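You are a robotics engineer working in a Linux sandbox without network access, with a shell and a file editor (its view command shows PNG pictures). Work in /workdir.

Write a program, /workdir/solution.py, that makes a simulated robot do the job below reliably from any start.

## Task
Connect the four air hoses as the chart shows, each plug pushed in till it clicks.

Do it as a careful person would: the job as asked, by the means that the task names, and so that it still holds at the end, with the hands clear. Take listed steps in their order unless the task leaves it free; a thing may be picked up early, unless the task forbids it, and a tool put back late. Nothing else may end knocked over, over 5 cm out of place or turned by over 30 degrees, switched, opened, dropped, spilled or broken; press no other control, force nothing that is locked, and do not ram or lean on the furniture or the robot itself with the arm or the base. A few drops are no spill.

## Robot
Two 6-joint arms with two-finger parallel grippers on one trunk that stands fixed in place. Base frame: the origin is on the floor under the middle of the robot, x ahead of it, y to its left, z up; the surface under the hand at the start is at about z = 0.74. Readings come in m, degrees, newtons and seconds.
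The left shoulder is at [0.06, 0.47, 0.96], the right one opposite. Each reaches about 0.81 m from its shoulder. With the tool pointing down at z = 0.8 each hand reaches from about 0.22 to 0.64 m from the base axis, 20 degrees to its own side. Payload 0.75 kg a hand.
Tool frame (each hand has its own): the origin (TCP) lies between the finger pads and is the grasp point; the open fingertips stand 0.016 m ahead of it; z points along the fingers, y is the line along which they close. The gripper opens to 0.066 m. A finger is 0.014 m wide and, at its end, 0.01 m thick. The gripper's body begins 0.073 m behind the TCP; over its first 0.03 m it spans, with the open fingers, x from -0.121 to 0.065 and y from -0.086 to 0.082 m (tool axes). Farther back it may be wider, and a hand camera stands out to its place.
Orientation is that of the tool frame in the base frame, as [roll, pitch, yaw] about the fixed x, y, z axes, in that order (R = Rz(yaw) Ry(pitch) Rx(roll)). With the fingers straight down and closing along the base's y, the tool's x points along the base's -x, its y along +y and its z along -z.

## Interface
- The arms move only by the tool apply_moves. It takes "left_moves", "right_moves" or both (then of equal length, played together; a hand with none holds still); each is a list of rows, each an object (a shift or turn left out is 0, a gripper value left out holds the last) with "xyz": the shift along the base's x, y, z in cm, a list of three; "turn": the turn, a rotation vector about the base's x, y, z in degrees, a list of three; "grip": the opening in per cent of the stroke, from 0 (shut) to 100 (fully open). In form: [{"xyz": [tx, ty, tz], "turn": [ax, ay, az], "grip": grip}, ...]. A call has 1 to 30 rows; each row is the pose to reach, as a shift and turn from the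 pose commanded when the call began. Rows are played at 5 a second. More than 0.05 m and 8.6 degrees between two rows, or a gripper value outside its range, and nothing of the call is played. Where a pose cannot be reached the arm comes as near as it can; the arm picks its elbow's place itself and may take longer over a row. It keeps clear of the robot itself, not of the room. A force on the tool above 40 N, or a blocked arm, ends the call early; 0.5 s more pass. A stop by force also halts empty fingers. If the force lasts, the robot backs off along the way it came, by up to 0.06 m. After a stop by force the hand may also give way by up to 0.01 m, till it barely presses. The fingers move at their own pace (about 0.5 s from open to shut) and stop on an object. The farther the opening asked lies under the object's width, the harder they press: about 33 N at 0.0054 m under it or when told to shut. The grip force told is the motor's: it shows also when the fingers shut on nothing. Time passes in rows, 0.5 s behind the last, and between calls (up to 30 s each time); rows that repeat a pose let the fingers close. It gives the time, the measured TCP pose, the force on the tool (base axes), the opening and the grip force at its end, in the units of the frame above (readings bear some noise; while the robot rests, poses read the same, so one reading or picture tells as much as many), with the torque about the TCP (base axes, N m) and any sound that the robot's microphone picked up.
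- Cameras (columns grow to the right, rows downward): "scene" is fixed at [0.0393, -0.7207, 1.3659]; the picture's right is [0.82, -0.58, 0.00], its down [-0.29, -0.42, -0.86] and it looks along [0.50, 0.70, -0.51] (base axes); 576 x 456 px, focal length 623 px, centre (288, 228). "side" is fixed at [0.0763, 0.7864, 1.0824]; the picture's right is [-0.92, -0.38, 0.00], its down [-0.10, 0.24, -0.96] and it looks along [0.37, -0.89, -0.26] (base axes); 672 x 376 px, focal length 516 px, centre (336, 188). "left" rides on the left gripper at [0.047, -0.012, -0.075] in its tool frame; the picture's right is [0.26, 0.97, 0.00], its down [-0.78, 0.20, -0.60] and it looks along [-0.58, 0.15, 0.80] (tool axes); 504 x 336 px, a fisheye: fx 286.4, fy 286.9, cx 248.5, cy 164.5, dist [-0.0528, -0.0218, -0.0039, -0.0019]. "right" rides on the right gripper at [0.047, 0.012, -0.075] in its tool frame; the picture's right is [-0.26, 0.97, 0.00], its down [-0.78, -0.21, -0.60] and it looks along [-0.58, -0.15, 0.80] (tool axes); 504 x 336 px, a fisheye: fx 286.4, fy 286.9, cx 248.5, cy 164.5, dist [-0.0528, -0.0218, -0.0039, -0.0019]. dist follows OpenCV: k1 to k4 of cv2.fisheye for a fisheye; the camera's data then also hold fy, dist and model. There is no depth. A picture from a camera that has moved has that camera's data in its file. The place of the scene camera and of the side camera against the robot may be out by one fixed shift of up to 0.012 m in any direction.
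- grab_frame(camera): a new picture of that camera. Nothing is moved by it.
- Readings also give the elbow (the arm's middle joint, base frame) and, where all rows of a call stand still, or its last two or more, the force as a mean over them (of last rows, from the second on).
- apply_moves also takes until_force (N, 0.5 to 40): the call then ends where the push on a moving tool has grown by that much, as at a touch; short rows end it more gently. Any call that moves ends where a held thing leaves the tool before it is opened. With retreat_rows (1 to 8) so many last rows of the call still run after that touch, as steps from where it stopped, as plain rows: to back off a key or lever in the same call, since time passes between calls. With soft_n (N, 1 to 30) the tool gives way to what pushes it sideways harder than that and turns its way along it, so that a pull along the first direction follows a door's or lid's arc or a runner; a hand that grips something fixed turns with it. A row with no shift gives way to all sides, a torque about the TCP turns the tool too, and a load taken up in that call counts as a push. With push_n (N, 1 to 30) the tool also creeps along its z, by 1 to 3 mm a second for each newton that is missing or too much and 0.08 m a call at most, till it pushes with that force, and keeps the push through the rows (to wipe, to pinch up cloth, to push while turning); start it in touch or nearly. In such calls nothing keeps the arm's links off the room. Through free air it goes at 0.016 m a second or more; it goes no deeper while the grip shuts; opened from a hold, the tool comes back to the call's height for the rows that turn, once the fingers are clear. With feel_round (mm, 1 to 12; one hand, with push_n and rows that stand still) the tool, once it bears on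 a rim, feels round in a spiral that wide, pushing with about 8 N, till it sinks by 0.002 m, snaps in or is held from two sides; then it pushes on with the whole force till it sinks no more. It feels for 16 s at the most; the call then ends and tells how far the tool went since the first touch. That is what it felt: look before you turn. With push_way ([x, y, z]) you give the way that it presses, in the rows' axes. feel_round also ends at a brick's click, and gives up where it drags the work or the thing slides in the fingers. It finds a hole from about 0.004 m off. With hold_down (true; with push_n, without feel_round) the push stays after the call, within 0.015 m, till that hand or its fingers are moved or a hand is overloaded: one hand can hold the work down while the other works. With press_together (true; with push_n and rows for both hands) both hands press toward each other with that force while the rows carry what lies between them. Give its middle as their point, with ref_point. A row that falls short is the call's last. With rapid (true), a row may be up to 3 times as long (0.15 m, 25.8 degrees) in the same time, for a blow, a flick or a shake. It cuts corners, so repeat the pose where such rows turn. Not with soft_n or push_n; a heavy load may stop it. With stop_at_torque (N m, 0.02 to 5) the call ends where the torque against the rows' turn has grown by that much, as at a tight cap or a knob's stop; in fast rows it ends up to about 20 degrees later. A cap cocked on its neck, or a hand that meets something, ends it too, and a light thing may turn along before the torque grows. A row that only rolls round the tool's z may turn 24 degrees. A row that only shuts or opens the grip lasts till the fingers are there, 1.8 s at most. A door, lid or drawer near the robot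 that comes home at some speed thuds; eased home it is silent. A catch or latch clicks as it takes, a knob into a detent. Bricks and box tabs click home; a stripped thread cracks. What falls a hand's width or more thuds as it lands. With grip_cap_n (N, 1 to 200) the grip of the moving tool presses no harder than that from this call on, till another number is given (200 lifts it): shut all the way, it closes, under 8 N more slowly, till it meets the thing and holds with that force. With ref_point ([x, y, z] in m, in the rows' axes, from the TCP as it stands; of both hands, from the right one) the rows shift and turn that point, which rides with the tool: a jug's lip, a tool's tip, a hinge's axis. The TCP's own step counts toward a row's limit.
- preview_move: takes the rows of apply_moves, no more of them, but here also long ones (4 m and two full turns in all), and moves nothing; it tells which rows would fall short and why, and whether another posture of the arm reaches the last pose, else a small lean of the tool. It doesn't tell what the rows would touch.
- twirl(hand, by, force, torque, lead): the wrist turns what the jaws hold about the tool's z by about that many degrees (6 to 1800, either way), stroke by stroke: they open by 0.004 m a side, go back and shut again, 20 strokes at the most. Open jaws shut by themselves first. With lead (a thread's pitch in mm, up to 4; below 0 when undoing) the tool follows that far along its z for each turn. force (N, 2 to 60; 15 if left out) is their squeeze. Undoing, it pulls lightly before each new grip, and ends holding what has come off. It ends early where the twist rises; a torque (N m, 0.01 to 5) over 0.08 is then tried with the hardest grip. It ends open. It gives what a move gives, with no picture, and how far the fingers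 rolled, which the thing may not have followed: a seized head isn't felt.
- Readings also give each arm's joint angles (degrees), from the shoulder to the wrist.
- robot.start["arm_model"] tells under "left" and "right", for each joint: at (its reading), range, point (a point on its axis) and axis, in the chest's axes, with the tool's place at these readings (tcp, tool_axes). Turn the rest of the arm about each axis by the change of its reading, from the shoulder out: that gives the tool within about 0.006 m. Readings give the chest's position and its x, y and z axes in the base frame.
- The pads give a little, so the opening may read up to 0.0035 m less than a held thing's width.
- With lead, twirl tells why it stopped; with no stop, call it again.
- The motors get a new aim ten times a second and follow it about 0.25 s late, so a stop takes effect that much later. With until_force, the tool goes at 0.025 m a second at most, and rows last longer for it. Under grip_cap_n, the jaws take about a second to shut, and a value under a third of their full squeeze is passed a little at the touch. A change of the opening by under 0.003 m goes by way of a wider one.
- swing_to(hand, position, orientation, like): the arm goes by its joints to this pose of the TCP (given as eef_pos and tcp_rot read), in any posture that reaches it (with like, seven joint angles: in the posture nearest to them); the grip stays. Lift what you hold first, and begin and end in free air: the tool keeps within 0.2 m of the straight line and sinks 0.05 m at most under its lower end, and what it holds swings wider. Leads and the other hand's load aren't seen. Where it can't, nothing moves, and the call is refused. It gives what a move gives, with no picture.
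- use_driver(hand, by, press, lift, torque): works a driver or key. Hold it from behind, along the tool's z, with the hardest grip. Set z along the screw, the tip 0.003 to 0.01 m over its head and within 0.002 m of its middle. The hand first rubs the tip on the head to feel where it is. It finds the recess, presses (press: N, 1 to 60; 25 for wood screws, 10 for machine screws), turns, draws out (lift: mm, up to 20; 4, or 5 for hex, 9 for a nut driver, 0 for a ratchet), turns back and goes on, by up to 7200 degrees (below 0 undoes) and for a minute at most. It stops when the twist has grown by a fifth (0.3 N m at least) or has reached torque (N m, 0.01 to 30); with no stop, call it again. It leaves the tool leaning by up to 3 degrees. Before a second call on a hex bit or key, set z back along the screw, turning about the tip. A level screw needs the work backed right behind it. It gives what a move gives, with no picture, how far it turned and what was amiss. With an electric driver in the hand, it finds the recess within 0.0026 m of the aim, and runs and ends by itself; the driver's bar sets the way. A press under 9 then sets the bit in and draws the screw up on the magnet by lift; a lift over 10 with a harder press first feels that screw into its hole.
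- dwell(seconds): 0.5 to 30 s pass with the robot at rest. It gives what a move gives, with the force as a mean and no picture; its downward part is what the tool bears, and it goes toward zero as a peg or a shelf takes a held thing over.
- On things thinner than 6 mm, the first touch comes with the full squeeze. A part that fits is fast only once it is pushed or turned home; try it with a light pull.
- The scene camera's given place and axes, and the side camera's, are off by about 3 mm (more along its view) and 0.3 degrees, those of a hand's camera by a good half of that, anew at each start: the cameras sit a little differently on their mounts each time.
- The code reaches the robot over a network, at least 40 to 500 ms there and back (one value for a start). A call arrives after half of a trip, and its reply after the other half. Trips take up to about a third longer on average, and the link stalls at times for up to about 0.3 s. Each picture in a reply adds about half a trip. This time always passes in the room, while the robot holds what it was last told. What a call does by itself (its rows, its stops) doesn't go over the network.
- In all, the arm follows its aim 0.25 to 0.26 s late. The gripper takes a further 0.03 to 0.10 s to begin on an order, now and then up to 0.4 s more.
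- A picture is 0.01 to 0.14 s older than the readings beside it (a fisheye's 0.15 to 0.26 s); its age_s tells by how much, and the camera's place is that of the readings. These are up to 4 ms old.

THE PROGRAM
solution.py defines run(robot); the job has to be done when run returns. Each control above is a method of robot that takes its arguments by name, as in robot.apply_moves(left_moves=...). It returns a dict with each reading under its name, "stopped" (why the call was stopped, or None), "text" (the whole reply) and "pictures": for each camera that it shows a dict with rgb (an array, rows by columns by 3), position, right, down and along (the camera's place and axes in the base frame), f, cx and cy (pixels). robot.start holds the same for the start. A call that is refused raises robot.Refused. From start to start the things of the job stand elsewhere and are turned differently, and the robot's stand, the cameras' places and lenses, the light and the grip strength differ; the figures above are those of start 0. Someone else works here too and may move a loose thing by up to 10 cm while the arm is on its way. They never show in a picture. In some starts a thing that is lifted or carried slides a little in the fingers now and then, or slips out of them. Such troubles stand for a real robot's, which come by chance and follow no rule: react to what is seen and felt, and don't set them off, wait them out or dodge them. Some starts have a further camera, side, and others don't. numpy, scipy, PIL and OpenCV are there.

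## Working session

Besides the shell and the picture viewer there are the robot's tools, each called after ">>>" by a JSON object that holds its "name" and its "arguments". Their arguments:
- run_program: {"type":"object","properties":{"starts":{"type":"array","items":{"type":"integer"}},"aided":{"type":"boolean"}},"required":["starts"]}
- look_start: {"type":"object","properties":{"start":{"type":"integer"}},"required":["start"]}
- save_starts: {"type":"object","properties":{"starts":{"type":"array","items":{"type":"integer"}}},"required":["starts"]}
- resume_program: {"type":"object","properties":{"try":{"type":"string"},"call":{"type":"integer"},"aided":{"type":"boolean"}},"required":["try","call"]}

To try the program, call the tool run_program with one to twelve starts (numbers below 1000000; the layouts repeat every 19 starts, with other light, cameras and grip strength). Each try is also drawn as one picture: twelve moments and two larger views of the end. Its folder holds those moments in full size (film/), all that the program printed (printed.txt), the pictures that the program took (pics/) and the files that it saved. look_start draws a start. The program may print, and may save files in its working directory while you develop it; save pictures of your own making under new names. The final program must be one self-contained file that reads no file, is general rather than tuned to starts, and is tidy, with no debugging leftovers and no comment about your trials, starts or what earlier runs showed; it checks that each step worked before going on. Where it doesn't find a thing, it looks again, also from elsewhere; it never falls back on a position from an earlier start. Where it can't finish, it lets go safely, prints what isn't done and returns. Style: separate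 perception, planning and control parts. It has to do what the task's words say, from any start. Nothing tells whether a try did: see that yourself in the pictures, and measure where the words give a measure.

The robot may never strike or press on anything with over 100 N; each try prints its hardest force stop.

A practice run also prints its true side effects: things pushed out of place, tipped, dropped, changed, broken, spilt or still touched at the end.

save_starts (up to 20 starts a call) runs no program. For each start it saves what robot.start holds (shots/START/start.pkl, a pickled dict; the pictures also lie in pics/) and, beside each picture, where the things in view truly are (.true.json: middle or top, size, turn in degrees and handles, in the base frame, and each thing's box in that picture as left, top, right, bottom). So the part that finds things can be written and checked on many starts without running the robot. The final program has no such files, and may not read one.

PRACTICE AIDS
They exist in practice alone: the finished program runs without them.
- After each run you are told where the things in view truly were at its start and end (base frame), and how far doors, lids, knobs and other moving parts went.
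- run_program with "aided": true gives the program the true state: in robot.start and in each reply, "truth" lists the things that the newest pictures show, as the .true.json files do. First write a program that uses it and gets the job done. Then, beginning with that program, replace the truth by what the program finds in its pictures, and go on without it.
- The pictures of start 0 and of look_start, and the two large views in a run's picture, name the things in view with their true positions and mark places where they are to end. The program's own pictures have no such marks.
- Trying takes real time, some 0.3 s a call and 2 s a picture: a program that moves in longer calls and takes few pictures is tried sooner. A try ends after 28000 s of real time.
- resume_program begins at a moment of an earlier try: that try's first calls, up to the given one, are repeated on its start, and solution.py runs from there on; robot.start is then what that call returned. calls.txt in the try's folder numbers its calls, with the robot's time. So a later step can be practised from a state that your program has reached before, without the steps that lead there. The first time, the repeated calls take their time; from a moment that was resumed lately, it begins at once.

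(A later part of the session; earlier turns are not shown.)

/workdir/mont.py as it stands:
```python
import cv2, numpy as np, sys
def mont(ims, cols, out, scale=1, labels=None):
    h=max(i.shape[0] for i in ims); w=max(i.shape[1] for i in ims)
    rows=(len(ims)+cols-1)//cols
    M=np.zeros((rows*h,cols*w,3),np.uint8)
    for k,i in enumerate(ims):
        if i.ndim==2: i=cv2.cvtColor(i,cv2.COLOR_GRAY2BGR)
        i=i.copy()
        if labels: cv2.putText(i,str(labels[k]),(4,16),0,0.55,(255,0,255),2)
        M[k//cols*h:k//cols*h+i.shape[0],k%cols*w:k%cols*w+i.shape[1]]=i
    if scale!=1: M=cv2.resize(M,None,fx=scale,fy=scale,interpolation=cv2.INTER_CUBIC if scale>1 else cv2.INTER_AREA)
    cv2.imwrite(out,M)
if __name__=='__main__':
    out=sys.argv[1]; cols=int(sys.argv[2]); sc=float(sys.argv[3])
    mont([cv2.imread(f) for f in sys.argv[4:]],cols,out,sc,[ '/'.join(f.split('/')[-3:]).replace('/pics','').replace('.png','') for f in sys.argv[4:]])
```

View /workdir/v/a.png

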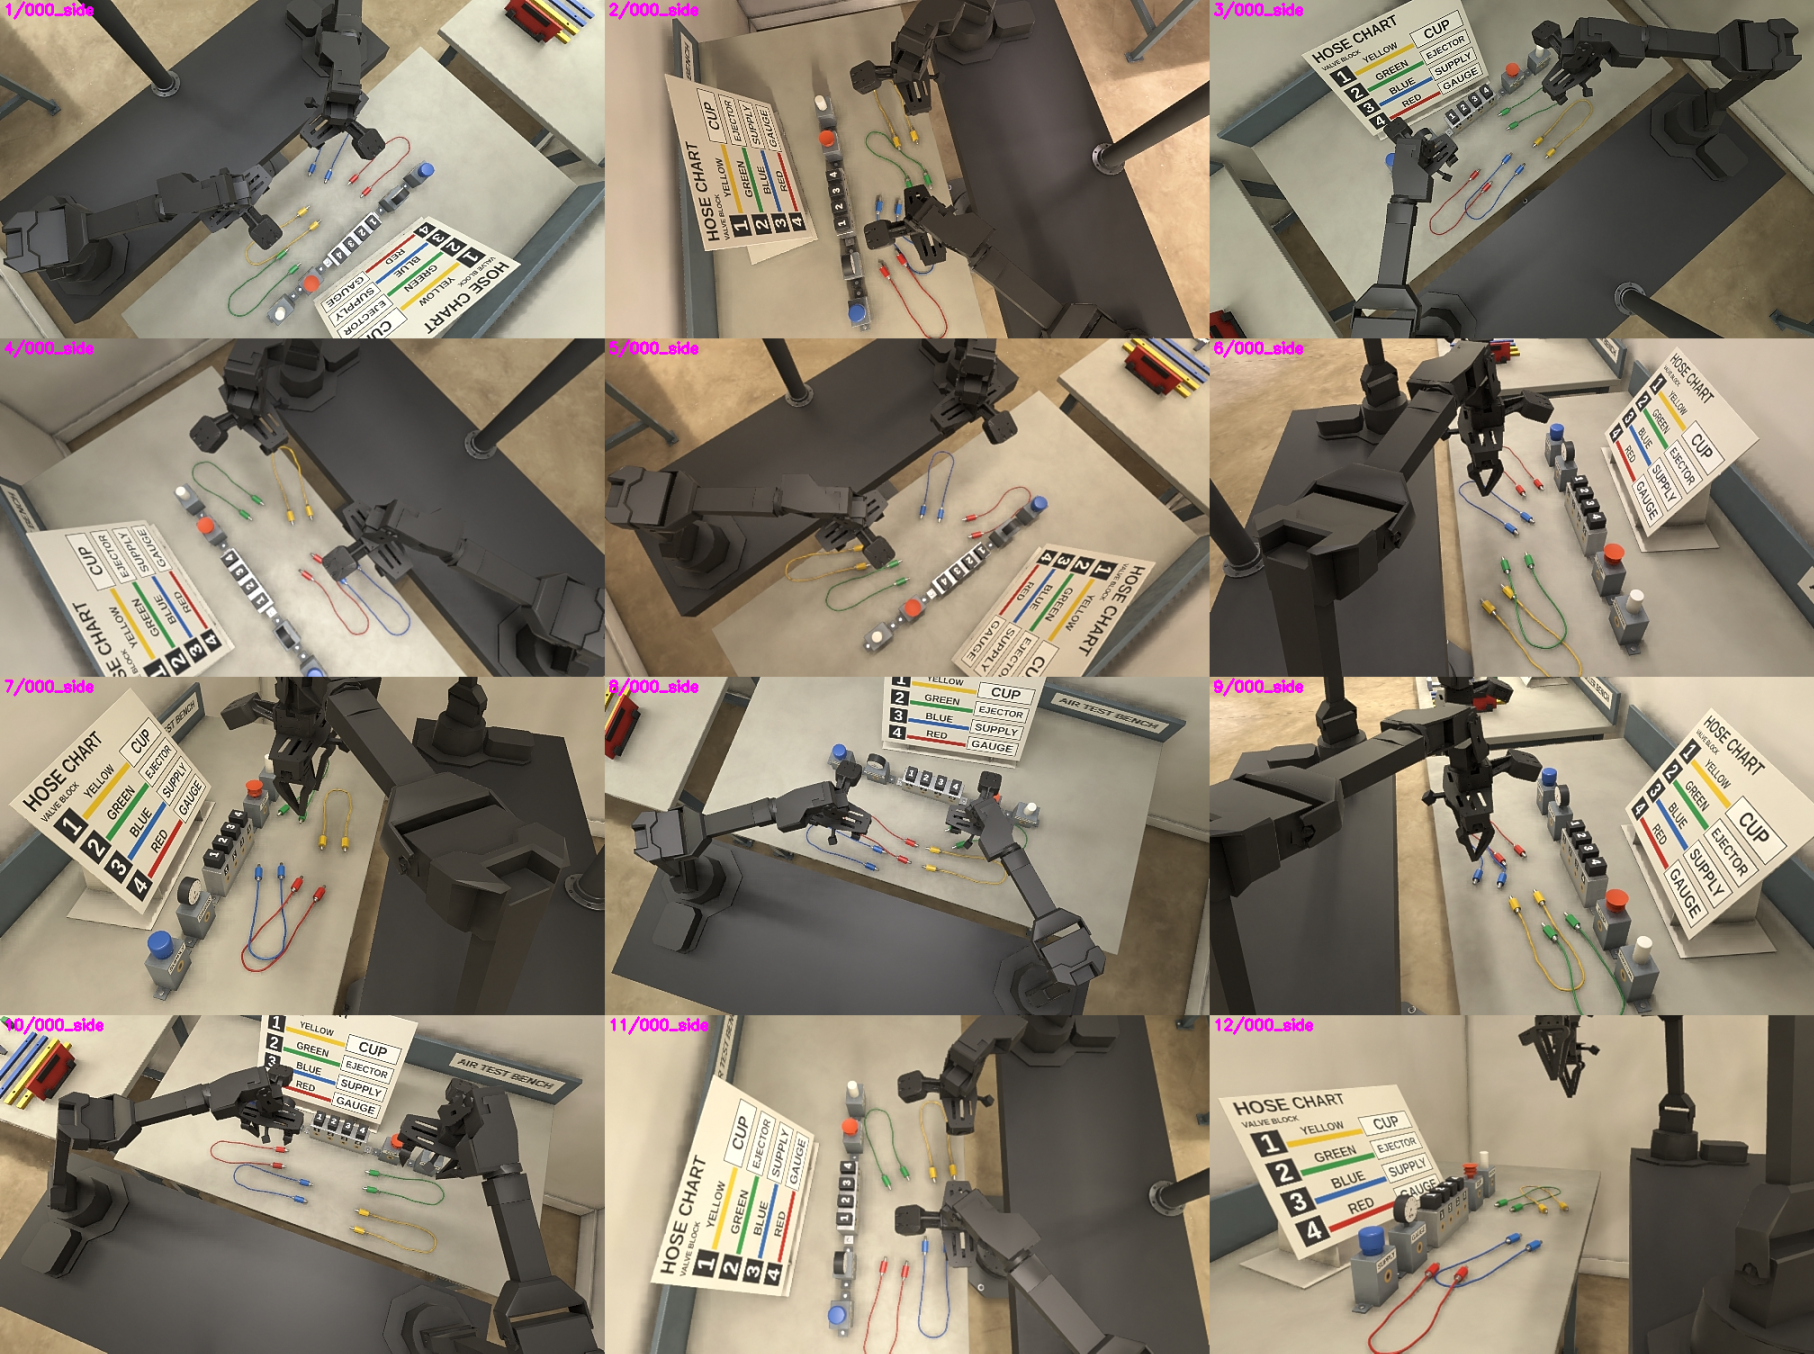

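View /workdir/v/b.png

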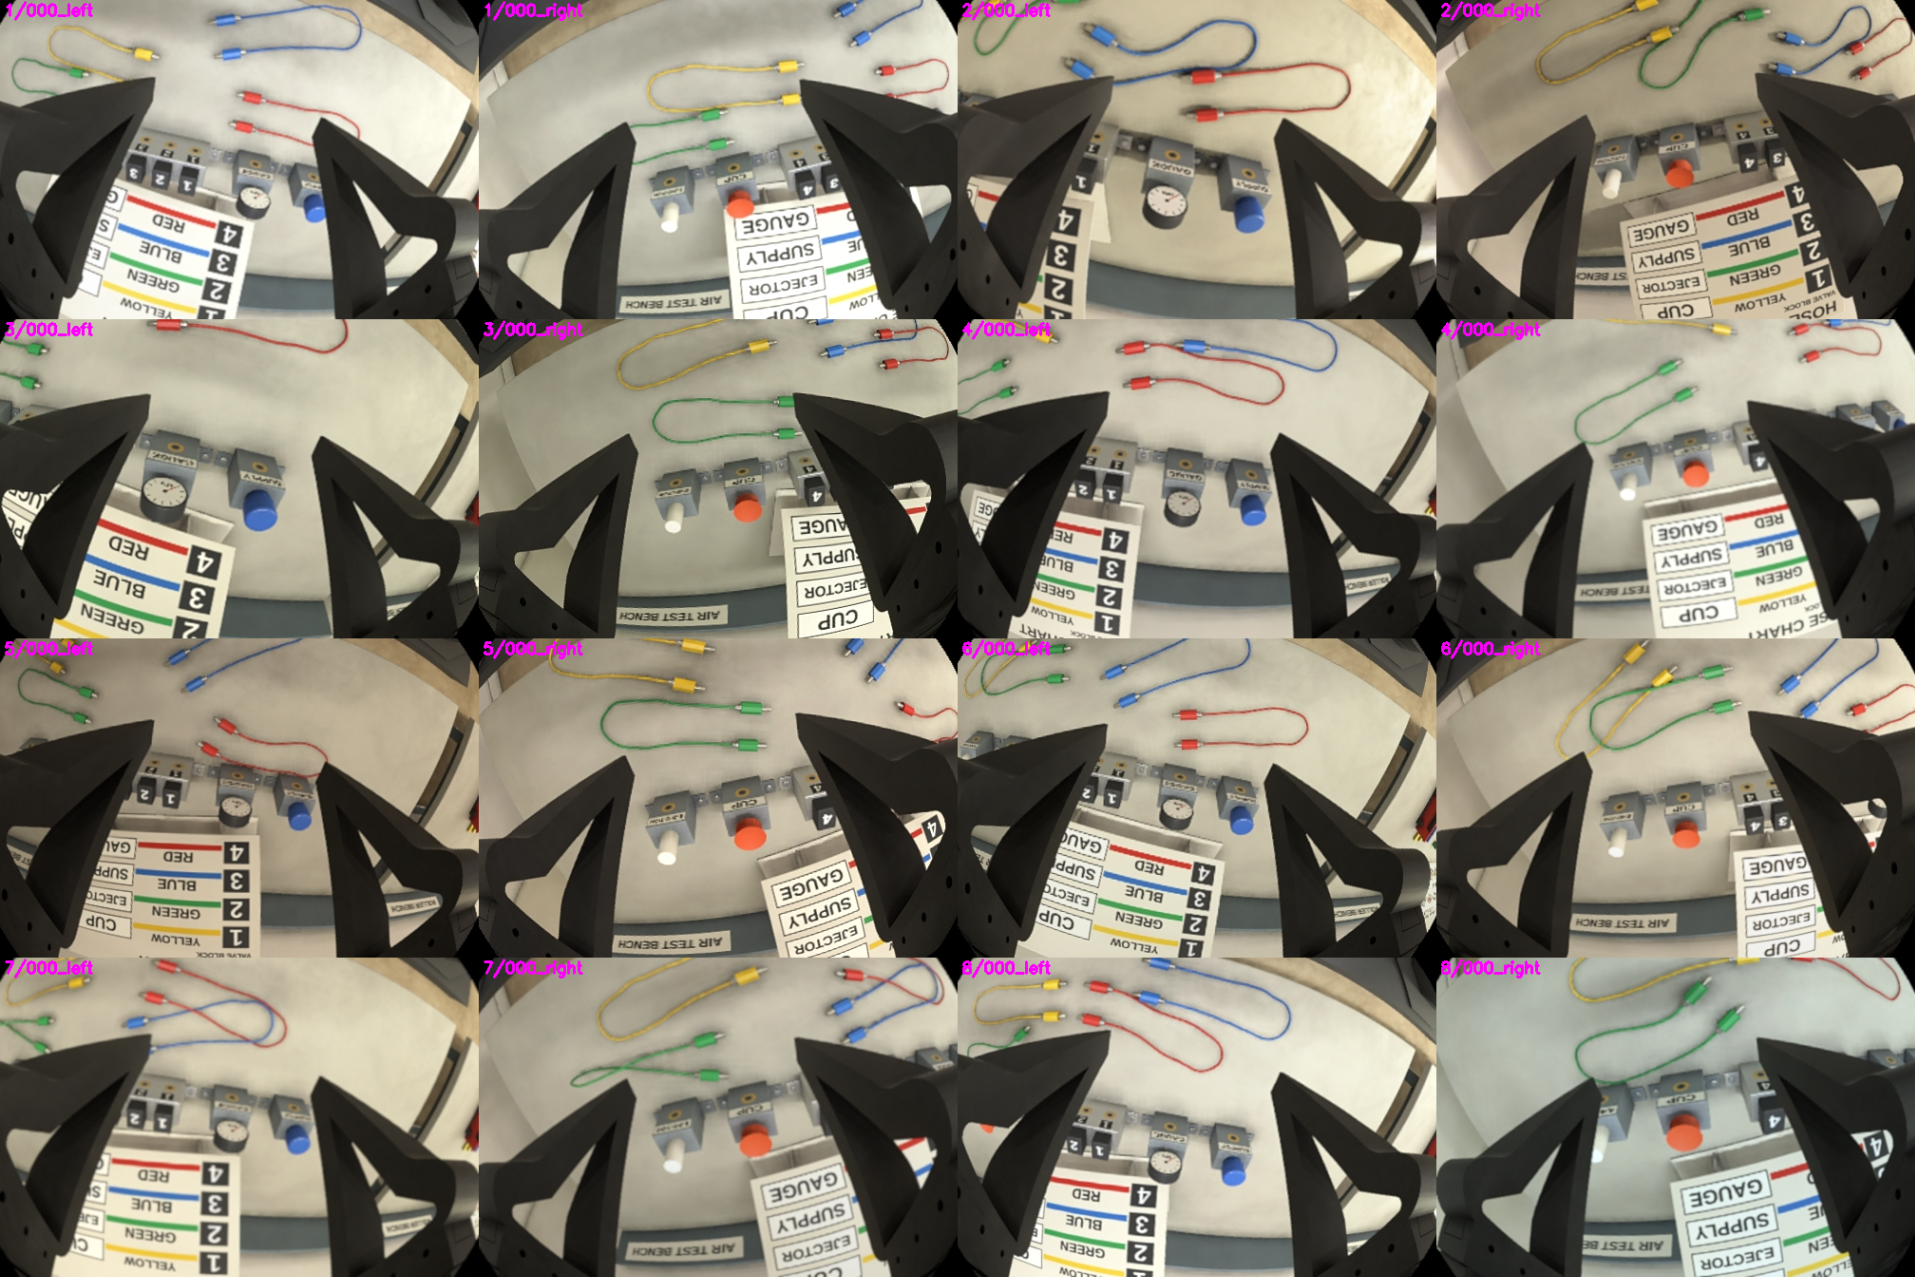

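```bash
cd /workdir; python3 - <<'E'
import pickle, json, glob, numpy as np
for s in range(19):
    seen={}
    for f in glob.glob(f'shots/{s}/pics/*.true.json'):
        for t in json.load(open(f))['things']:
            seen[(t['name'],tuple(t['centre']))]=t
    print(s, set(k[0] for k in seen if 'hose' not in k[0]))
    for c in ['yellow','green','blue','red']:
        print('   ',c,[(t['centre'],t['yaw'],t['tilt']) for k,t in seen.items() if k[0]==c+' hose plug'],[t['centre'] for k,t in seen.items() if k[0]==c+' air hose'])
E
python3 - <<'E'
import cv2
im=cv2.imread('/workdir/shots/13/pics/000_scene.png')[130:420,80:420]
cv2.imwrite('/workdir/v/a.png',cv2.resize(im,None,fx=5,fy=5,interpolation=cv2.INTER_CUBIC))
E
```

```text
0 set()
    yellow [([0.321, -0.065, 0.748], 4.0, 90), ([0.377, -0.064, 0.748], 4.0, 90)] [[0.351, -0.194, 0.743]]
    green [([0.418, -0.189, 0.748], 16.0, 90), ([0.472, -0.175, 0.748], 17.0, 90)] [[0.467, -0.31, 0.743]]
    blue [([0.27, 0.139, 0.748], 14.0, 90), ([0.325, 0.15, 0.748], 14.0, 90)] [[0.273, 0.272, 0.743]]
    red [([0.392, 0.139, 0.748], -26.0, 90), ([0.442, 0.112, 0.748], -25.0, 90)] [[0.458, 0.248, 0.743]]
1 set()
    yellow [([0.366, 0.05, 0.748], -1.0, 90), ([0.422, 0.046, 0.748], -1.0, 90)] [[0.375, -0.081, 0.743]]
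    green [([0.417, -0.084, 0.748], 0.0, 90), ([0.473, -0.086, 0.748], 0.0, 90)] [[0.44, -0.215, 0.743]]
    blue [([0.286, 0.161, 0.748], 26.0, 90), ([0.338, 0.183, 0.748], 26.0, 90)] [[0.261, 0.292, 0.743]]
    red [([0.4, 0.234, 0.748], 4.0, 90), ([0.456, 0.235, 0.748], 4.0, 90)] [[0.426, 0.365, 0.743]]
2 set()
    yellow [([0.282, -0.213, 0.748], 11.0, 90), ([0.338, -0.205, 0.748], 11.0, 90)] [[0.328, -0.338, 0.743]]
    green [([0.275, -0.069, 0.748], 11.0, 90), ([0.33, -0.063, 0.748], 9.0, 90)] [[0.36, -0.178, 0.743]]
    blue [([0.376, -0.008, 0.748], -19.0, 90), ([0.428, -0.029, 0.748], -16.0, 90)] [[0.378, 0.098, 0.743]]
    red [([0.399, 0.129, 0.748], 22.0, 90), ([0.45, 0.151, 0.748], 26.0, 90)] [[0.373, 0.259, 0.743]]
3 set()
    yellow [([0.259, -0.115, 0.748], 10.0, 90), ([0.315, -0.108, 0.748], 10.0, 90)] [[0.302, -0.241, 0.743]]
    green [([0.411, -0.079, 0.748], -5.0, 90), ([0.466, -0.086, 0.748], -5.0, 90)] [[0.421, -0.211, 0.743]]
    blue [([0.281, -0.004, 0.748], 13.0, 90), ([0.336, 0.007, 0.748], 14.0, 90)] [[0.282, 0.129, 0.743]]
    red [([0.303, 0.116, 0.748], -3.0, 90), ([0.36, 0.122, 0.748], 12.0, 90)] [[0.312, 0.247, 0.744]]
4 set()
    yellow [([0.276, -0.156, 0.748], -20.0, 90), ([0.328, -0.176, 0.748], -19.0, 90)] [[0.254, -0.287, 0.743]]
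    green [([0.374, -0.277, 0.748], 18.0, 90), ([0.428, -0.262, 0.748], 18.0, 90)] [[0.435, -0.395, 0.743]]
    blue [([0.268, 0.037, 0.748], 10.0, 90), ([0.324, 0.044, 0.748], 10.0, 90)] [[0.28, 0.17, 0.743]]
    red [([0.34, -0.036, 0.748], 20.0, 90), ([0.394, -0.02, 0.748], 20.0, 90)] [[0.359, 0.1, 0.743]]
5 set()
    yellow [([0.292, -0.136, 0.748], -24.0, 90), ([0.342, -0.162, 0.748], -24.0, 90)] [[0.258, -0.265, 0.743]]
    green [([0.394, -0.082, 0.748], -12.0, 90), ([0.449, -0.097, 0.748], -12.0, 90)] [[0.388, -0.215, 0.743]]
    blue [([0.32, 0.085, 0.748], 43.0, 90), ([0.363, 0.12, 0.748], 43.0, 90)] [[0.259, 0.203, 0.743]]
    red [([0.427, 0.186, 0.748], -22.0, 90), ([0.478, 0.163, 0.748], -21.0, 90)] [[0.472, 0.3, 0.743]]
6 set()
    yellow [([0.264, -0.139, 0.748], 34.0, 90), ([0.313, -0.11, 0.748], 38.0, 90)] [[0.355, -0.236, 0.743]]
    green [([0.318, -0.037, 0.748], 0.0, 90), ([0.374, -0.033, 0.748], 9.0, 90)] [[0.362, -0.162, 0.748]]
    blue [([0.351, 0.071, 0.748], 37.0, 90), ([0.398, 0.103, 0.748], 37.0, 90)] [[0.301, 0.195, 0.743]]
    red [([0.401, 0.208, 0.748], 19.0, 90), ([0.455, 0.223, 0.748], 19.0, 90)] [[0.391, 0.341, 0.743]]
7 set()
    yellow [([0.286, -0.087, 0.748], 13.0, 90), ([0.341, -0.078, 0.748], 12.0, 90)] [[0.335, -0.211, 0.743]]
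    green [([0.415, -0.156, 0.748], -178.0, 90), ([0.472, -0.168, 0.748], 161.0, 90)] [[0.417, -0.286, 0.761]]
    blue [([0.41, 0.039, 0.748], 27.0, 90), ([0.458, 0.058, 0.748], 24.0, 90)] [[0.394, 0.172, 0.745]]
    red [([0.308, 0.077, 0.748], -9.0, 90), ([0.363, 0.065, 0.748], -21.0, 90)] [[0.368, 0.197, 0.744]]
8 set()
    yellow [([0.298, -0.114, 0.748], 8.0, 90), ([0.353, -0.109, 0.748], 8.0, 90)] [[0.337, -0.241, 0.743]]
    green [([0.391, -0.179, 0.748], 42.0, 90), ([0.435, -0.144, 0.748], 43.0, 90)] [[0.458, -0.279, 0.743]]
    blue [([0.248, 0.051, 0.748], -2.0, 90), ([0.304, 0.047, 0.748], -2.0, 90)] [[0.287, 0.179, 0.743]]
    red [([0.297, -0.034, 0.748], -3.0, 90), ([0.353, -0.04, 0.748], -3.0, 90)] [[0.358, 0.088, 0.743]]
9 set()
    yellow [([0.412, -0.054, 0.748], 12.0, 90), ([0.468, -0.046, 0.748], 12.0, 90)] [[0.46, -0.179, 0.743]]
    green [([0.464, -0.141, 0.748], 22.0, 90), ([0.517, -0.122, 0.748], 23.0, 90)] [[0.511, -0.258, 0.744]]
    blue [([0.349, 0.046, 0.748], -23.0, 90), ([0.4, 0.022, 0.748], -22.0, 90)] [[0.378, 0.158, 0.746]]
    red [([0.411, 0.093, 0.748], 29.0, 90), ([0.463, 0.113, 0.748], 24.0, 90)] [[0.39, 0.224, 0.743]]
10 set()
    yellow [([0.265, -0.247, 0.748], 5.0, 90), ([0.321, -0.245, 0.748], 5.0, 90)] [[0.298, -0.376, 0.743]]
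    green [([0.398, -0.247, 0.748], 11.0, 90), ([0.453, -0.238, 0.748], 11.0, 90)] [[0.445, -0.371, 0.743]]
    blue [([0.295, -0.057, 0.748], 6.0, 90), ([0.35, -0.053, 0.748], 6.0, 90)] [[0.315, 0.075, 0.743]]
    red [([0.376, 0.045, 0.748], 14.0, 90), ([0.43, 0.057, 0.748], 15.0, 90)] [[0.377, 0.178, 0.743]]
11 set()
    yellow [([0.304, -0.091, 0.748], 12.0, 90), ([0.359, -0.082, 0.748], 12.0, 90)] [[0.352, -0.215, 0.743]]
    green [([0.436, -0.084, 0.748], 31.0, 90), ([0.485, -0.057, 0.748], 31.0, 90)] [[0.506, -0.191, 0.743]]
    blue [([0.324, 0.114, 0.748], 1.0, 90), ([0.38, 0.113, 0.748], 1.0, 90)] [[0.356, 0.244, 0.743]]
    red [([0.43, 0.177, 0.748], -7.0, 90), ([0.485, 0.167, 0.748], -7.0, 90)] [[0.481, 0.3, 0.743]]
12 set()
    yellow [([0.338, -0.211, 0.748], 17.0, 90), ([0.386, -0.18, 0.748], -54.0, 90)] [[0.427, -0.309, 0.744]]
    green [([0.456, -0.172, 0.748], -7.0, 90), ([0.504, -0.198, 0.748], -31.0, 90)] [[0.426, -0.304, 0.745]]
    blue [([0.364, 0.042, 0.748], -24.0, 90), ([0.414, 0.016, 0.748], -24.0, 90)] [[0.449, 0.144, 0.743]]
    red [([0.465, 0.192, 0.748], 3.0, 90), ([0.521, 0.192, 0.748], 3.0, 90)] [[0.493, 0.322, 0.743]]
13 set()
    yellow [([0.367, -0.067, 0.748], -17.0, 90), ([0.42, -0.085, 0.748], -17.0, 90)] [[0.35, -0.199, 0.743]]
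    green [([0.395, -0.238, 0.748], -4.0, 90), ([0.451, -0.245, 0.748], -4.0, 90)] [[0.407, -0.371, 0.743]]
    blue [([0.298, 0.03, 0.748], -30.0, 90), ([0.346, 0.001, 0.748], -29.0, 90)] [[0.356, 0.138, 0.743]]
    red [([0.414, 0.113, 0.748], 12.0, 90), ([0.469, 0.122, 0.748], 13.0, 90)] [[0.42, 0.246, 0.743]]
14 set()
    yellow [([0.305, -0.156, 0.748], 6.0, 90), ([0.361, -0.153, 0.748], 6.0, 90)] [[0.34, -0.284, 0.743]]
    green [([0.412, -0.135, 0.748], 11.0, 90), ([0.467, -0.127, 0.748], 11.0, 90)] [[0.458, -0.259, 0.743]]
    blue [([0.321, -0.068, 0.748], 21.0, 90), ([0.374, -0.05, 0.748], 21.0, 90)] [[0.308, 0.065, 0.743]]
    red [([0.394, 0.079, 0.748], 23.0, 90), ([0.447, 0.098, 0.748], 23.0, 90)] [[0.375, 0.211, 0.743]]
15 set()
    yellow [([0.398, -0.215, 0.748], 13.0, 90), ([0.454, -0.208, 0.748], 8.0, 90)] [[0.443, -0.34, 0.743]]
    green [([0.422, -0.113, 0.748], -23.0, 90), ([0.472, -0.139, 0.748], -32.0, 90)] [[0.392, -0.241, 0.748]]
    blue [([0.397, 0.049, 0.748], -10.0, 90), ([0.452, 0.036, 0.748], -10.0, 90)] [[0.421, 0.17, 0.743]]
    red [([0.468, 0.134, 0.748], 13.0, 90), ([0.523, 0.144, 0.748], 13.0, 90)] [[0.472, 0.267, 0.743]]
16 set()
    yellow [([0.279, -0.133, 0.748], 27.0, 90), ([0.33, -0.11, 0.748], 27.0, 90)] [[0.356, -0.241, 0.743]]
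    green [([0.408, -0.219, 0.748], 18.0, 90), ([0.462, -0.204, 0.748], 18.0, 90)] [[0.455, -0.339, 0.743]]
    blue [([0.348, 0.011, 0.748], -20.0, 90), ([0.399, -0.011, 0.748], -20.0, 90)] [[0.426, 0.119, 0.743]]
    red [([0.419, 0.1, 0.748], -20.0, 90), ([0.475, 0.094, 0.748], -17.0, 90)] [[0.463, 0.226, 0.744]]
17 set()
    yellow [([0.329, -0.192, 0.748], -32.0, 90), ([0.38, -0.216, 0.748], -23.0, 90)] [[0.299, -0.322, 0.743]]
    green [([0.35, -0.042, 0.748], -23.0, 90), ([0.4, -0.067, 0.748], -23.0, 90)] [[0.318, -0.171, 0.743]]
    blue [([0.317, 0.107, 0.748], 28.0, 90), ([0.366, 0.134, 0.748], 43.0, 90)] [[0.279, 0.234, 0.741]]
    red [([0.465, 0.182, 0.748], -4.0, 90), ([0.52, 0.175, 0.748], -4.0, 90)] [[0.509, 0.308, 0.743]]
18 set()
    yellow [([0.29, -0.26, 0.748], -1.0, 90), ([0.346, -0.263, 0.748], -18.0, 90)] [[0.31, -0.392, 0.744]]
    green [([0.39, -0.136, 0.748], -24.0, 90), ([0.439, -0.162, 0.748], -24.0, 90)] [[0.354, -0.264, 0.743]]
    blue [([0.279, -0.057, 0.748], -20.0, 90), ([0.33, -0.08, 0.748], -19.0, 90)] [[0.355, 0.051, 0.743]]
    red [([0.429, 0.115, 0.748], 15.0, 90), ([0.477, 0.119, 0.748], 10.0, 90)] [[0.433, 0.245, 0.743]]
```

View /workdir/v/a.png

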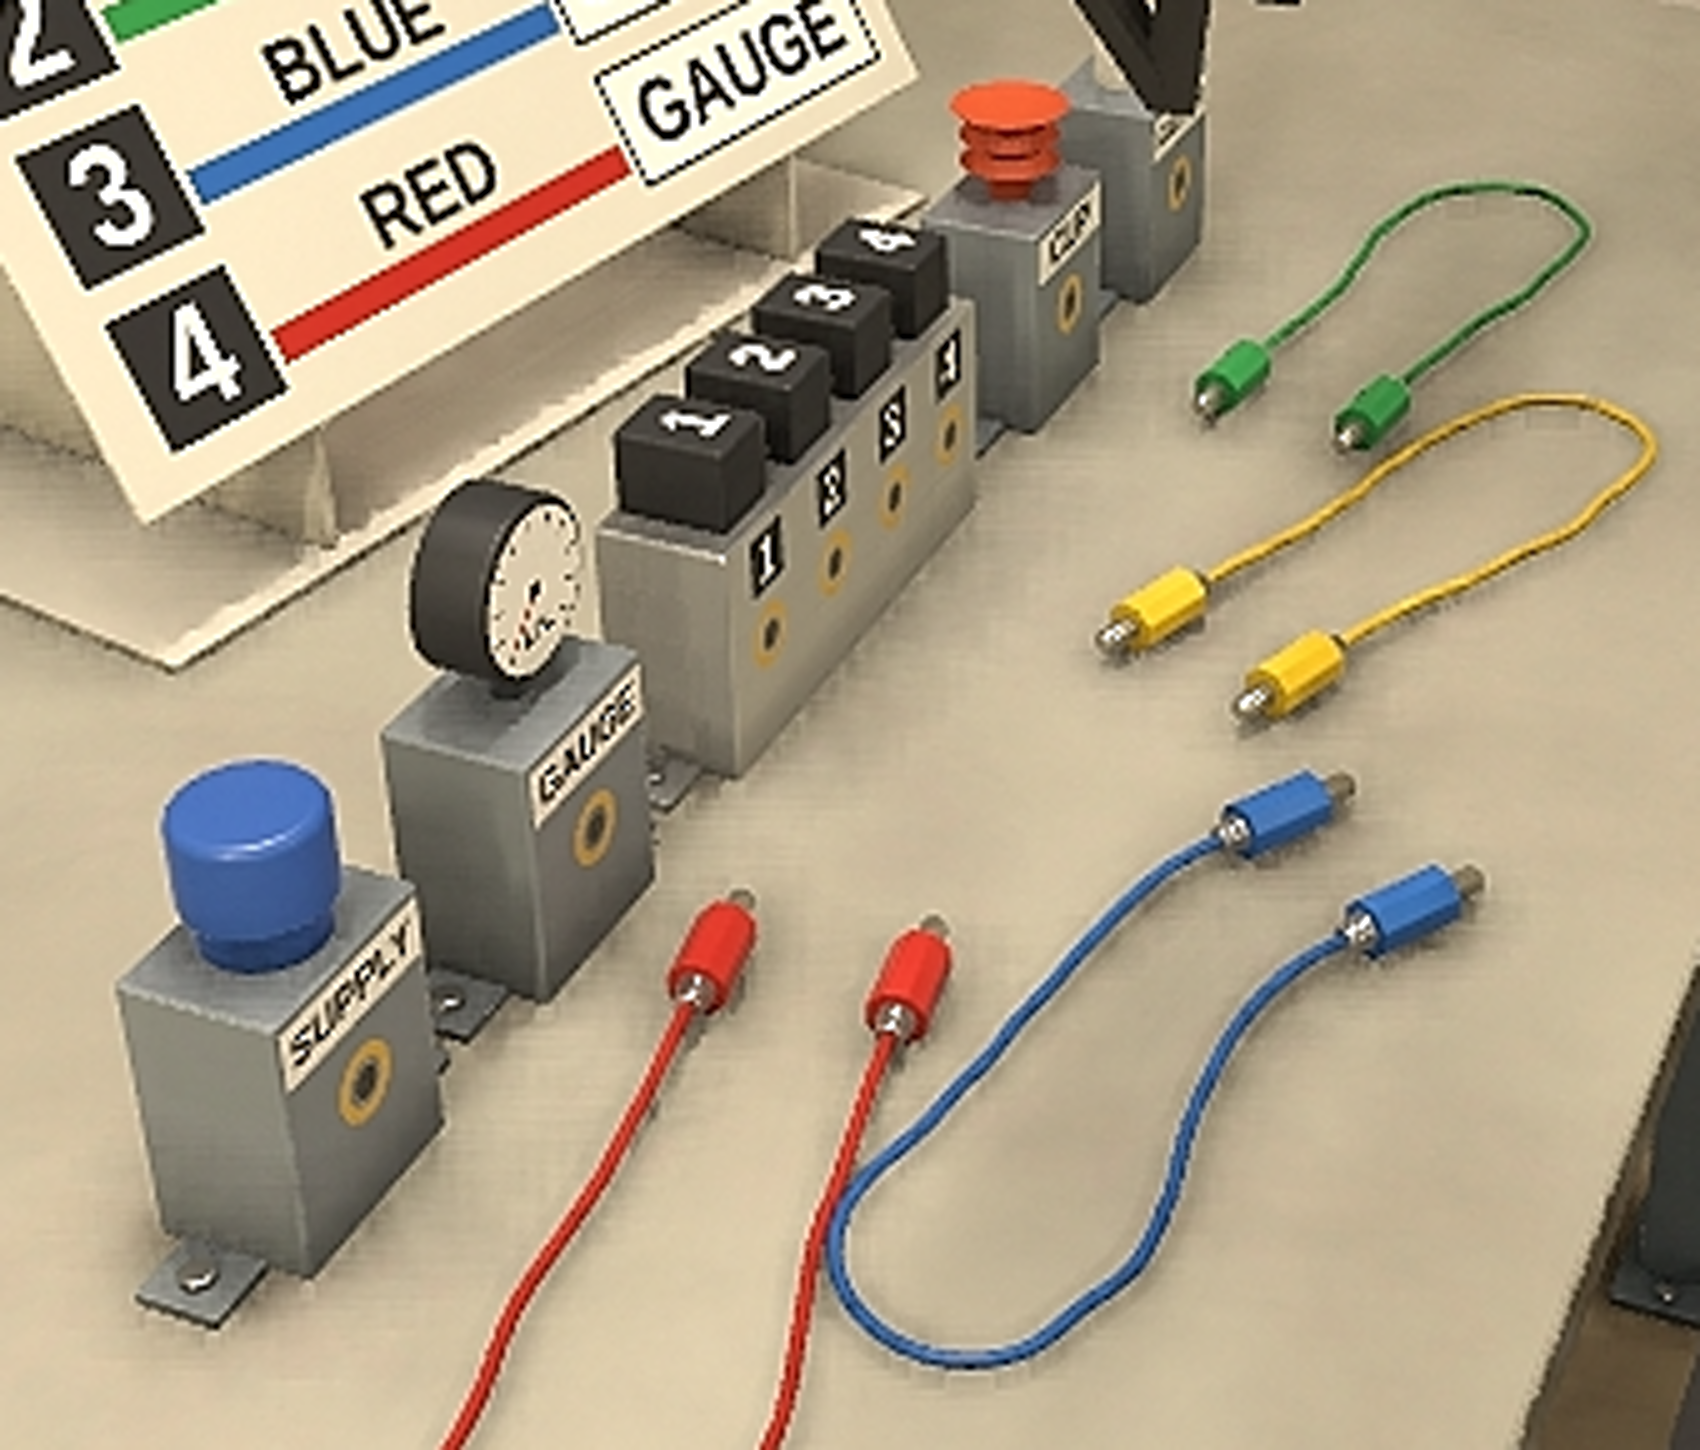

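```bash
cd /workdir; cat > cam.py <<'E'
import numpy as np, cv2, json, pickle
class Cam:
    def __init__(s,p):
        s.pos=np.array(p['position'],float)
        R=np.array([p['right'],p['down'],p['along']],float).T
        u,_,vt=np.linalg.svd(R); s.R=u@vt
        s.f=p['f']; s.fy=p.get('fy',p['f']); s.cx=p['cx']; s.cy=p['cy']
        s.k=np.array(p['dist']) if p.get('model')=='fisheye' else None
        s.rgb=p.get('rgb')
    def proj_c(s,c):
        c=np.asarray(c,float)
        if s.k is None:
            return np.stack([s.f*c[...,0]/c[...,2]+s.cx,s.fy*c[...,1]/c[...,2]+s.cy],-1)
        r=np.hypot(c[...,0],c[...,1]); th=np.arctan2(r,c[...,2]); t2=th*th
        d=th*(1+t2*(s.k[0]+t2*(s.k[1]+t2*(s.k[2]+t2*s.k[3]))))/np.maximum(r,1e-12)
        return np.stack([s.f*c[...,0]*d+s.cx,s.fy*c[...,1]*d+s.cy],-1)
    def proj(s,P): return s.proj_c((np.asarray(P,float)-s.pos)@s.R)
    def ray_c(s,uv):
        uv=np.asarray(uv,float); x=(uv[...,0]-s.cx)/s.f; y=(uv[...,1]-s.cy)/s.fy
        if s.k is None:
            d=np.stack([x,y,np.ones_like(x)],-1); return d/np.linalg.norm(d,axis=-1,keepdims=True)
        rd=np.hypot(x,y); th=rd.copy()
        for _ in range(20):
            t2=th*th; th=rd/(1+t2*(s.k[0]+t2*(s.k[1]+t2*(s.k[2]+t2*s.k[3]))))
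        q=np.sin(th)/np.maximum(rd,1e-12)
        return np.stack([x*q,y*q,np.cos(th)],-1)
    def ray(s,uv): return s.ray_c(uv)@s.R.T
    def on_z(s,uv,z):
        d=s.ray(uv); return s.pos+d*((z-s.pos[2])/d[...,2])[...,None]
def start(n): return pickle.load(open(f'/workdir/shots/{n}/start.pkl','rb'))
def load(png):
    p=json.load(open(png.replace('.png','.json'))); p['rgb']=cv2.imread(png)[...,::-1].copy(); return Cam(p)
def truth(n):
    import glob
    seen={}
    for f in glob.glob(f'/workdir/shots/{n}/pics/*.true.json'):
        for t in json.load(open(f))['things']: seen[(t['name'],tuple(t['centre']))]=t
    return list(seen.values())
E
python3 - <<'E'
from cam import *
np.set_printoptions(precision=4,suppress=True)
c=Cam(start(13)['scene'] if 'scene' in start(13) else start(13)['pictures']['scene'])
def px(x,y): return np.array([80+(x+.5)/5-.5,130+(y+.5)/5-.5])
for t in truth(13):
    if 'plug' in t['name']: print(t['name'],t['centre'],(c.proj(t['centre'])-[80,130]+.5)*5)
feet={'supR':(307,1277),'supR2':(442,1127),'supback':(160,1232),'gauL':(545,1002),'gauR':(655,875),'vbL':(738,778),'vbR':(975,505),'cupL':(1033,432),'cupR':(1100,365),'ejL':(1147,303),'ejR':(1203,250)}
P={k:c.on_z(px(*v),0.74) for k,v in feet.items()}
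for k in P: print(k,P[k])
a=P['supR'];b=P['ejR'];u=(b-a)/np.linalg.norm(b-a);n=np.cross(u,[0,0,1]);print(u,n)
for k in P: print(k,(P[k]-a)@u,(P[k]-a)@n)
def onface(x,y,off=0):
    d=c.ray(px(x,y)); t=((a+off*n-c.pos)@n)/(d@n); p=c.pos+t*d; return np.array([(p-a)@u,p[2]-0.74]),p
for k,v in {'sup':(365,1082),'gau':(594,828),'1':(770,635),'2':(836,563),'3':(895,497),'4':(950,437),'cup':(1069,303),'ej':(1180,183),'suptop':(277,1035),'vbtop':(724,562),'ringtop':(375,1040),'ringbot':(356,1125)}.items(): print(k,onface(*v))
print('gaugetop',onface(480,482,-0.02),'knob',onface(248,805,-0.02),'cup',onface(1010,102,-0.02),'valve',onface(690,420,-.02))
E
```

```text
blue hose plug [0.298, 0.03, 0.748] [1409.2325  942.4374]
blue hose plug [0.346, 0.001, 0.748] [1281.3509  846.7211]
yellow hose plug [0.367, -0.067, 0.748] [1288.0877  712.1508]
yellow hose plug [0.42, -0.085, 0.748] [1151.094   648.2889]
red hose plug [0.414, 0.113, 0.748] [ 913.06   1015.2697]
red hose plug [0.469, 0.122, 0.748] [719.1047 985.3593]
green hose plug [0.395, -0.238, 0.748] [1367.1057  450.608 ]
green hose plug [0.451, -0.245, 0.748] [1227.5163  413.5435]
supR [0.5152 0.2547 0.74  ]
supR2 [0.5139 0.1942 0.74  ]
supback [0.5588 0.2556 0.74  ]
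gauL [0.5152 0.1387 0.74  ]
gauR [0.5152 0.0753 0.74  ]
vbL [0.5155 0.0217 0.74  ]
vbR [ 0.5153 -0.16    0.74  ]
cupL [ 0.5171 -0.2175  0.74  ]
cupR [ 0.514  -0.2766  0.74  ]
ejL [ 0.5164 -0.3334  0.74  ]
ejR [ 0.5126 -0.3881  0.74  ]
[-0.0041 -1.      0.    ] [-1.      0.0041  0.    ]
supR 0.0 0.0
supR2 0.06058815511235949 0.0010085586285314468
supback -0.00108485040576128 -0.04357366243404998
gauL 0.11604162567805129 -0.0004943073081439052
gauR 0.1794820692211071 -0.0007407586041496641
vbL 0.23300206402901538 -0.0012383314747194888
vbR 0.4147348584821688 -0.0018096031365731234
cupL 0.4721848435009939 -0.0038256353521781005
cupR 0.5313698594237434 -0.0009467302942133231
ejL 0.588174815730797 -0.0035949765649846252
ejR 0.642846731877479 2.7368444872454363e-19
sup (array([0.0329, 0.037 ]), array([0.5151, 0.2218, 0.777 ]))
gau (array([0.1479, 0.0385]), array([0.5146, 0.1069, 0.7785]))
1 (array([0.2559, 0.0392]), array([ 0.5141, -0.0011,  0.7792]))
2 (array([0.302 , 0.0394]), array([ 0.514 , -0.0473,  0.7794]))
3 (array([0.3464, 0.0401]), array([ 0.5138, -0.0917,  0.7801]))
4 (array([0.3906, 0.0403]), array([ 0.5136, -0.1359,  0.7803]))
cup (array([0.4973, 0.0425]), array([ 0.5132, -0.2426,  0.7825]))
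ej (array([0.6133, 0.0426]), array([ 0.5127, -0.3586,  0.7826]))
suptop (array([0.0029, 0.0752]), array([0.5152, 0.2518, 0.8152]))
vbtop (array([0.2301, 0.08  ]), array([0.5143, 0.0247, 0.82  ]))
ringtop (array([0.0391, 0.0458]), array([0.515 , 0.2157, 0.7858]))
ringbot (array([0.027 , 0.0276]), array([0.5151, 0.2277, 0.7676]))
gaugetop (array([0.1389, 0.1508]), array([0.5346, 0.1157, 0.8908])) knob (array([0.029 , 0.1195]), array([0.5351, 0.2257, 0.8595])) cup (array([0.4897, 0.1221]), array([ 0.5332, -0.235 ,  0.8621])) valve (array([0.25  , 0.1135]), array([0.5342, 0.0047, 0.8535]))
```

```bash
cd /workdir; cat > kin.py <<'E'
import numpy as np
from scipy.spatial.transform import Rotation as Rot
J=[0,1,3,4,5,6]
class Kin:
    def __init__(s,m,chest=(0,0,0.96)):
        s.at=np.radians(np.array(m['at'])[J]); s.rng=np.radians(np.array(m['range'])[J])
        s.pt=np.array(m['point'])[J]+chest; s.ax=np.array(m['axis'])[J]; s.ax/=np.linalg.norm(s.ax,axis=1)[:,None]
        s.tcp=np.array(m['tcp'])+chest; u,_,vt=np.linalg.svd(np.array(m['tool_axes']).T); s.R0=u@vt
    def fk(s,q,jac=False):
        R=np.eye(3);t=np.zeros(3);A=[];P=[]
        Rs=Rot.from_rotvec(s.ax*(q-s.at)[:,None]).as_matrix()
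        for i in range(6):
            A.append(R@s.ax[i]);P.append(R@s.pt[i]+t)
            t=t+R@(s.pt[i]-Rs[i]@s.pt[i]);R=R@Rs[i]
        p=R@s.tcp+t;Rt=R@s.R0
        if not jac: return p,Rt
        A=np.array(A);P=np.array(P)
        return p,Rt,np.vstack([np.cross(A,p-P).T,A.T])
    def ik(s,p,R,q=None):
        q=s.at.copy() if q is None else q.copy()
        for _ in range(80):
            pp,RR,Jm=s.fk(q,True)
            e=np.r_[p-pp,0.2*Rot.from_matrix(R@RR.T).as_rotvec()];Jm[3:]*=0.2
            if np.linalg.norm(e)<2e-4: return q,True
            d=np.linalg.solve(Jm.T@Jm+1e-4*np.eye(6),Jm.T@e); d*=min(1,0.3/np.abs(d).max())
            q=np.clip(q+d,s.rng[:,0],s.rng[:,1])
        return q,False
def toolR(yaw,lean,roll=0):
    R0=np.diag([-1.,1,-1])
    return (Rot.from_euler('z',yaw,degrees=True)*Rot.from_euler('x',roll,degrees=True)*Rot.from_euler('y',-lean,degrees=True)).as_matrix()@R0
E
python3 - <<'E'
from kin import *; from cam import *
np.set_printoptions(precision=3,suppress=True,linewidth=150)
d=start(0);k=Kin(d['arm_model']['left'])
print(k.fk(k.at)); print(toolR(0,30))
d2=start(4); print(k.fk(np.radians(np.array(d2['left_joint angles'])[J])), d2['left_eef_pos'])
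for lean in (30,40):
  for roll in (0,-20,-35):
    for x in (0.48,0.52,0.56):
        out=[]
        for y in (0.35,0.2,0.1,0.05,0,-0.05,-0.1,-0.15,-0.2):
            q,ok=k.ik(np.array([x,y,0.785]),toolR(0,lean,roll)); out.append(int(np.degrees(q[2])) if ok else None)
        print(lean,roll,x,out)
print(np.degrees(k.ik(np.array([.48,.05,0.785]),toolR(0,30,0))[0]))
print(np.degrees(k.ik(np.array([.4,.15,0.75]),toolR(-90,30,0))[0]))
E
python3 - <<'E'
from cam import *
from mont import mont
ims=[]
for s in range(12):
  for h in ('left',):
    c=Cam(start(s)['pictures'][h]); im=c.rgb[...,::-1].copy()
    for t in truth(s):
        if 'plug' in t['name']:
            u=c.proj(t['centre']); cv2.circle(im,tuple(np.round(u).astype(int)),3,(255,0,255),-1)
    ims.append(im)
mont(ims,3,'v/a.png')
E
```

```text
(array([0.378, 0.175, 1.002]), array([[-1.   ,  0.003, -0.013],
       [ 0.003,  1.   ,  0.009],
       [ 0.013,  0.009, -1.   ]]))
[[-0.866  0.     0.5  ]
 [ 0.     1.     0.   ]
 [-0.5    0.    -0.866]]
(array([0.286, 0.041, 1.047]), array([[-1.   ,  0.006, -0.007],
       [ 0.006,  1.   ,  0.014],
       [ 0.007,  0.014, -1.   ]])) [0.2859, 0.0414, 1.0472]
30 0 0.48 [122, 103, 83, 69, 51, None, None, None, None]
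30 0 0.52 [113, 95, 74, 59, 35, None, None, None, None]
30 0 0.56 [104, 85, 63, 44, None, None, None, None, None]
30 -20 0.48 [126, 112, 96, 85, 72, 55, None, None, None]
30 -20 0.52 [116, 104, 87, 76, 62, 41, None, None, None]
30 -20 0.56 [107, 94, 77, 65, 48, None, None, None, None]
30 -35 0.48 [126, 117, 103, 94, 82, 69, 50, None, None]
30 -35 0.52 [117, 108, 94, 85, 73, 58, None, None, None]
30 -35 0.56 [108, 99, 85, 75, 62, 43, None, None, None]
40 0 0.48 [128, 109, 89, 75, 59, None, None, None, None]
40 0 0.52 [119, 101, 80, 66, 47, None, None, None, None]
40 0 0.56 [110, 92, 71, 55, None, None, None, None, None]
40 -20 0.48 [131, None, 100, 89, 76, 59, None, None, None]
40 -20 0.52 [122, 109, 92, 81, 67, 48, None, None, None]
40 -20 0.56 [113, 100, 83, 71, 56, None, None, None, None]
40 -35 0.48 [132, 121, 106, None, 85, 71, 53, None, None]
40 -35 0.52 [123, 113, 98, None, 77, 62, 39, None, None]
40 -35 0.56 [114, 104, 89, 79, 67, 49, None, None, None]
[ 52.673  49.959  69.927 -33.48   46.032  73.267]
[  32.94    36.779  106.867   54.881   30.827 -103.929]
```

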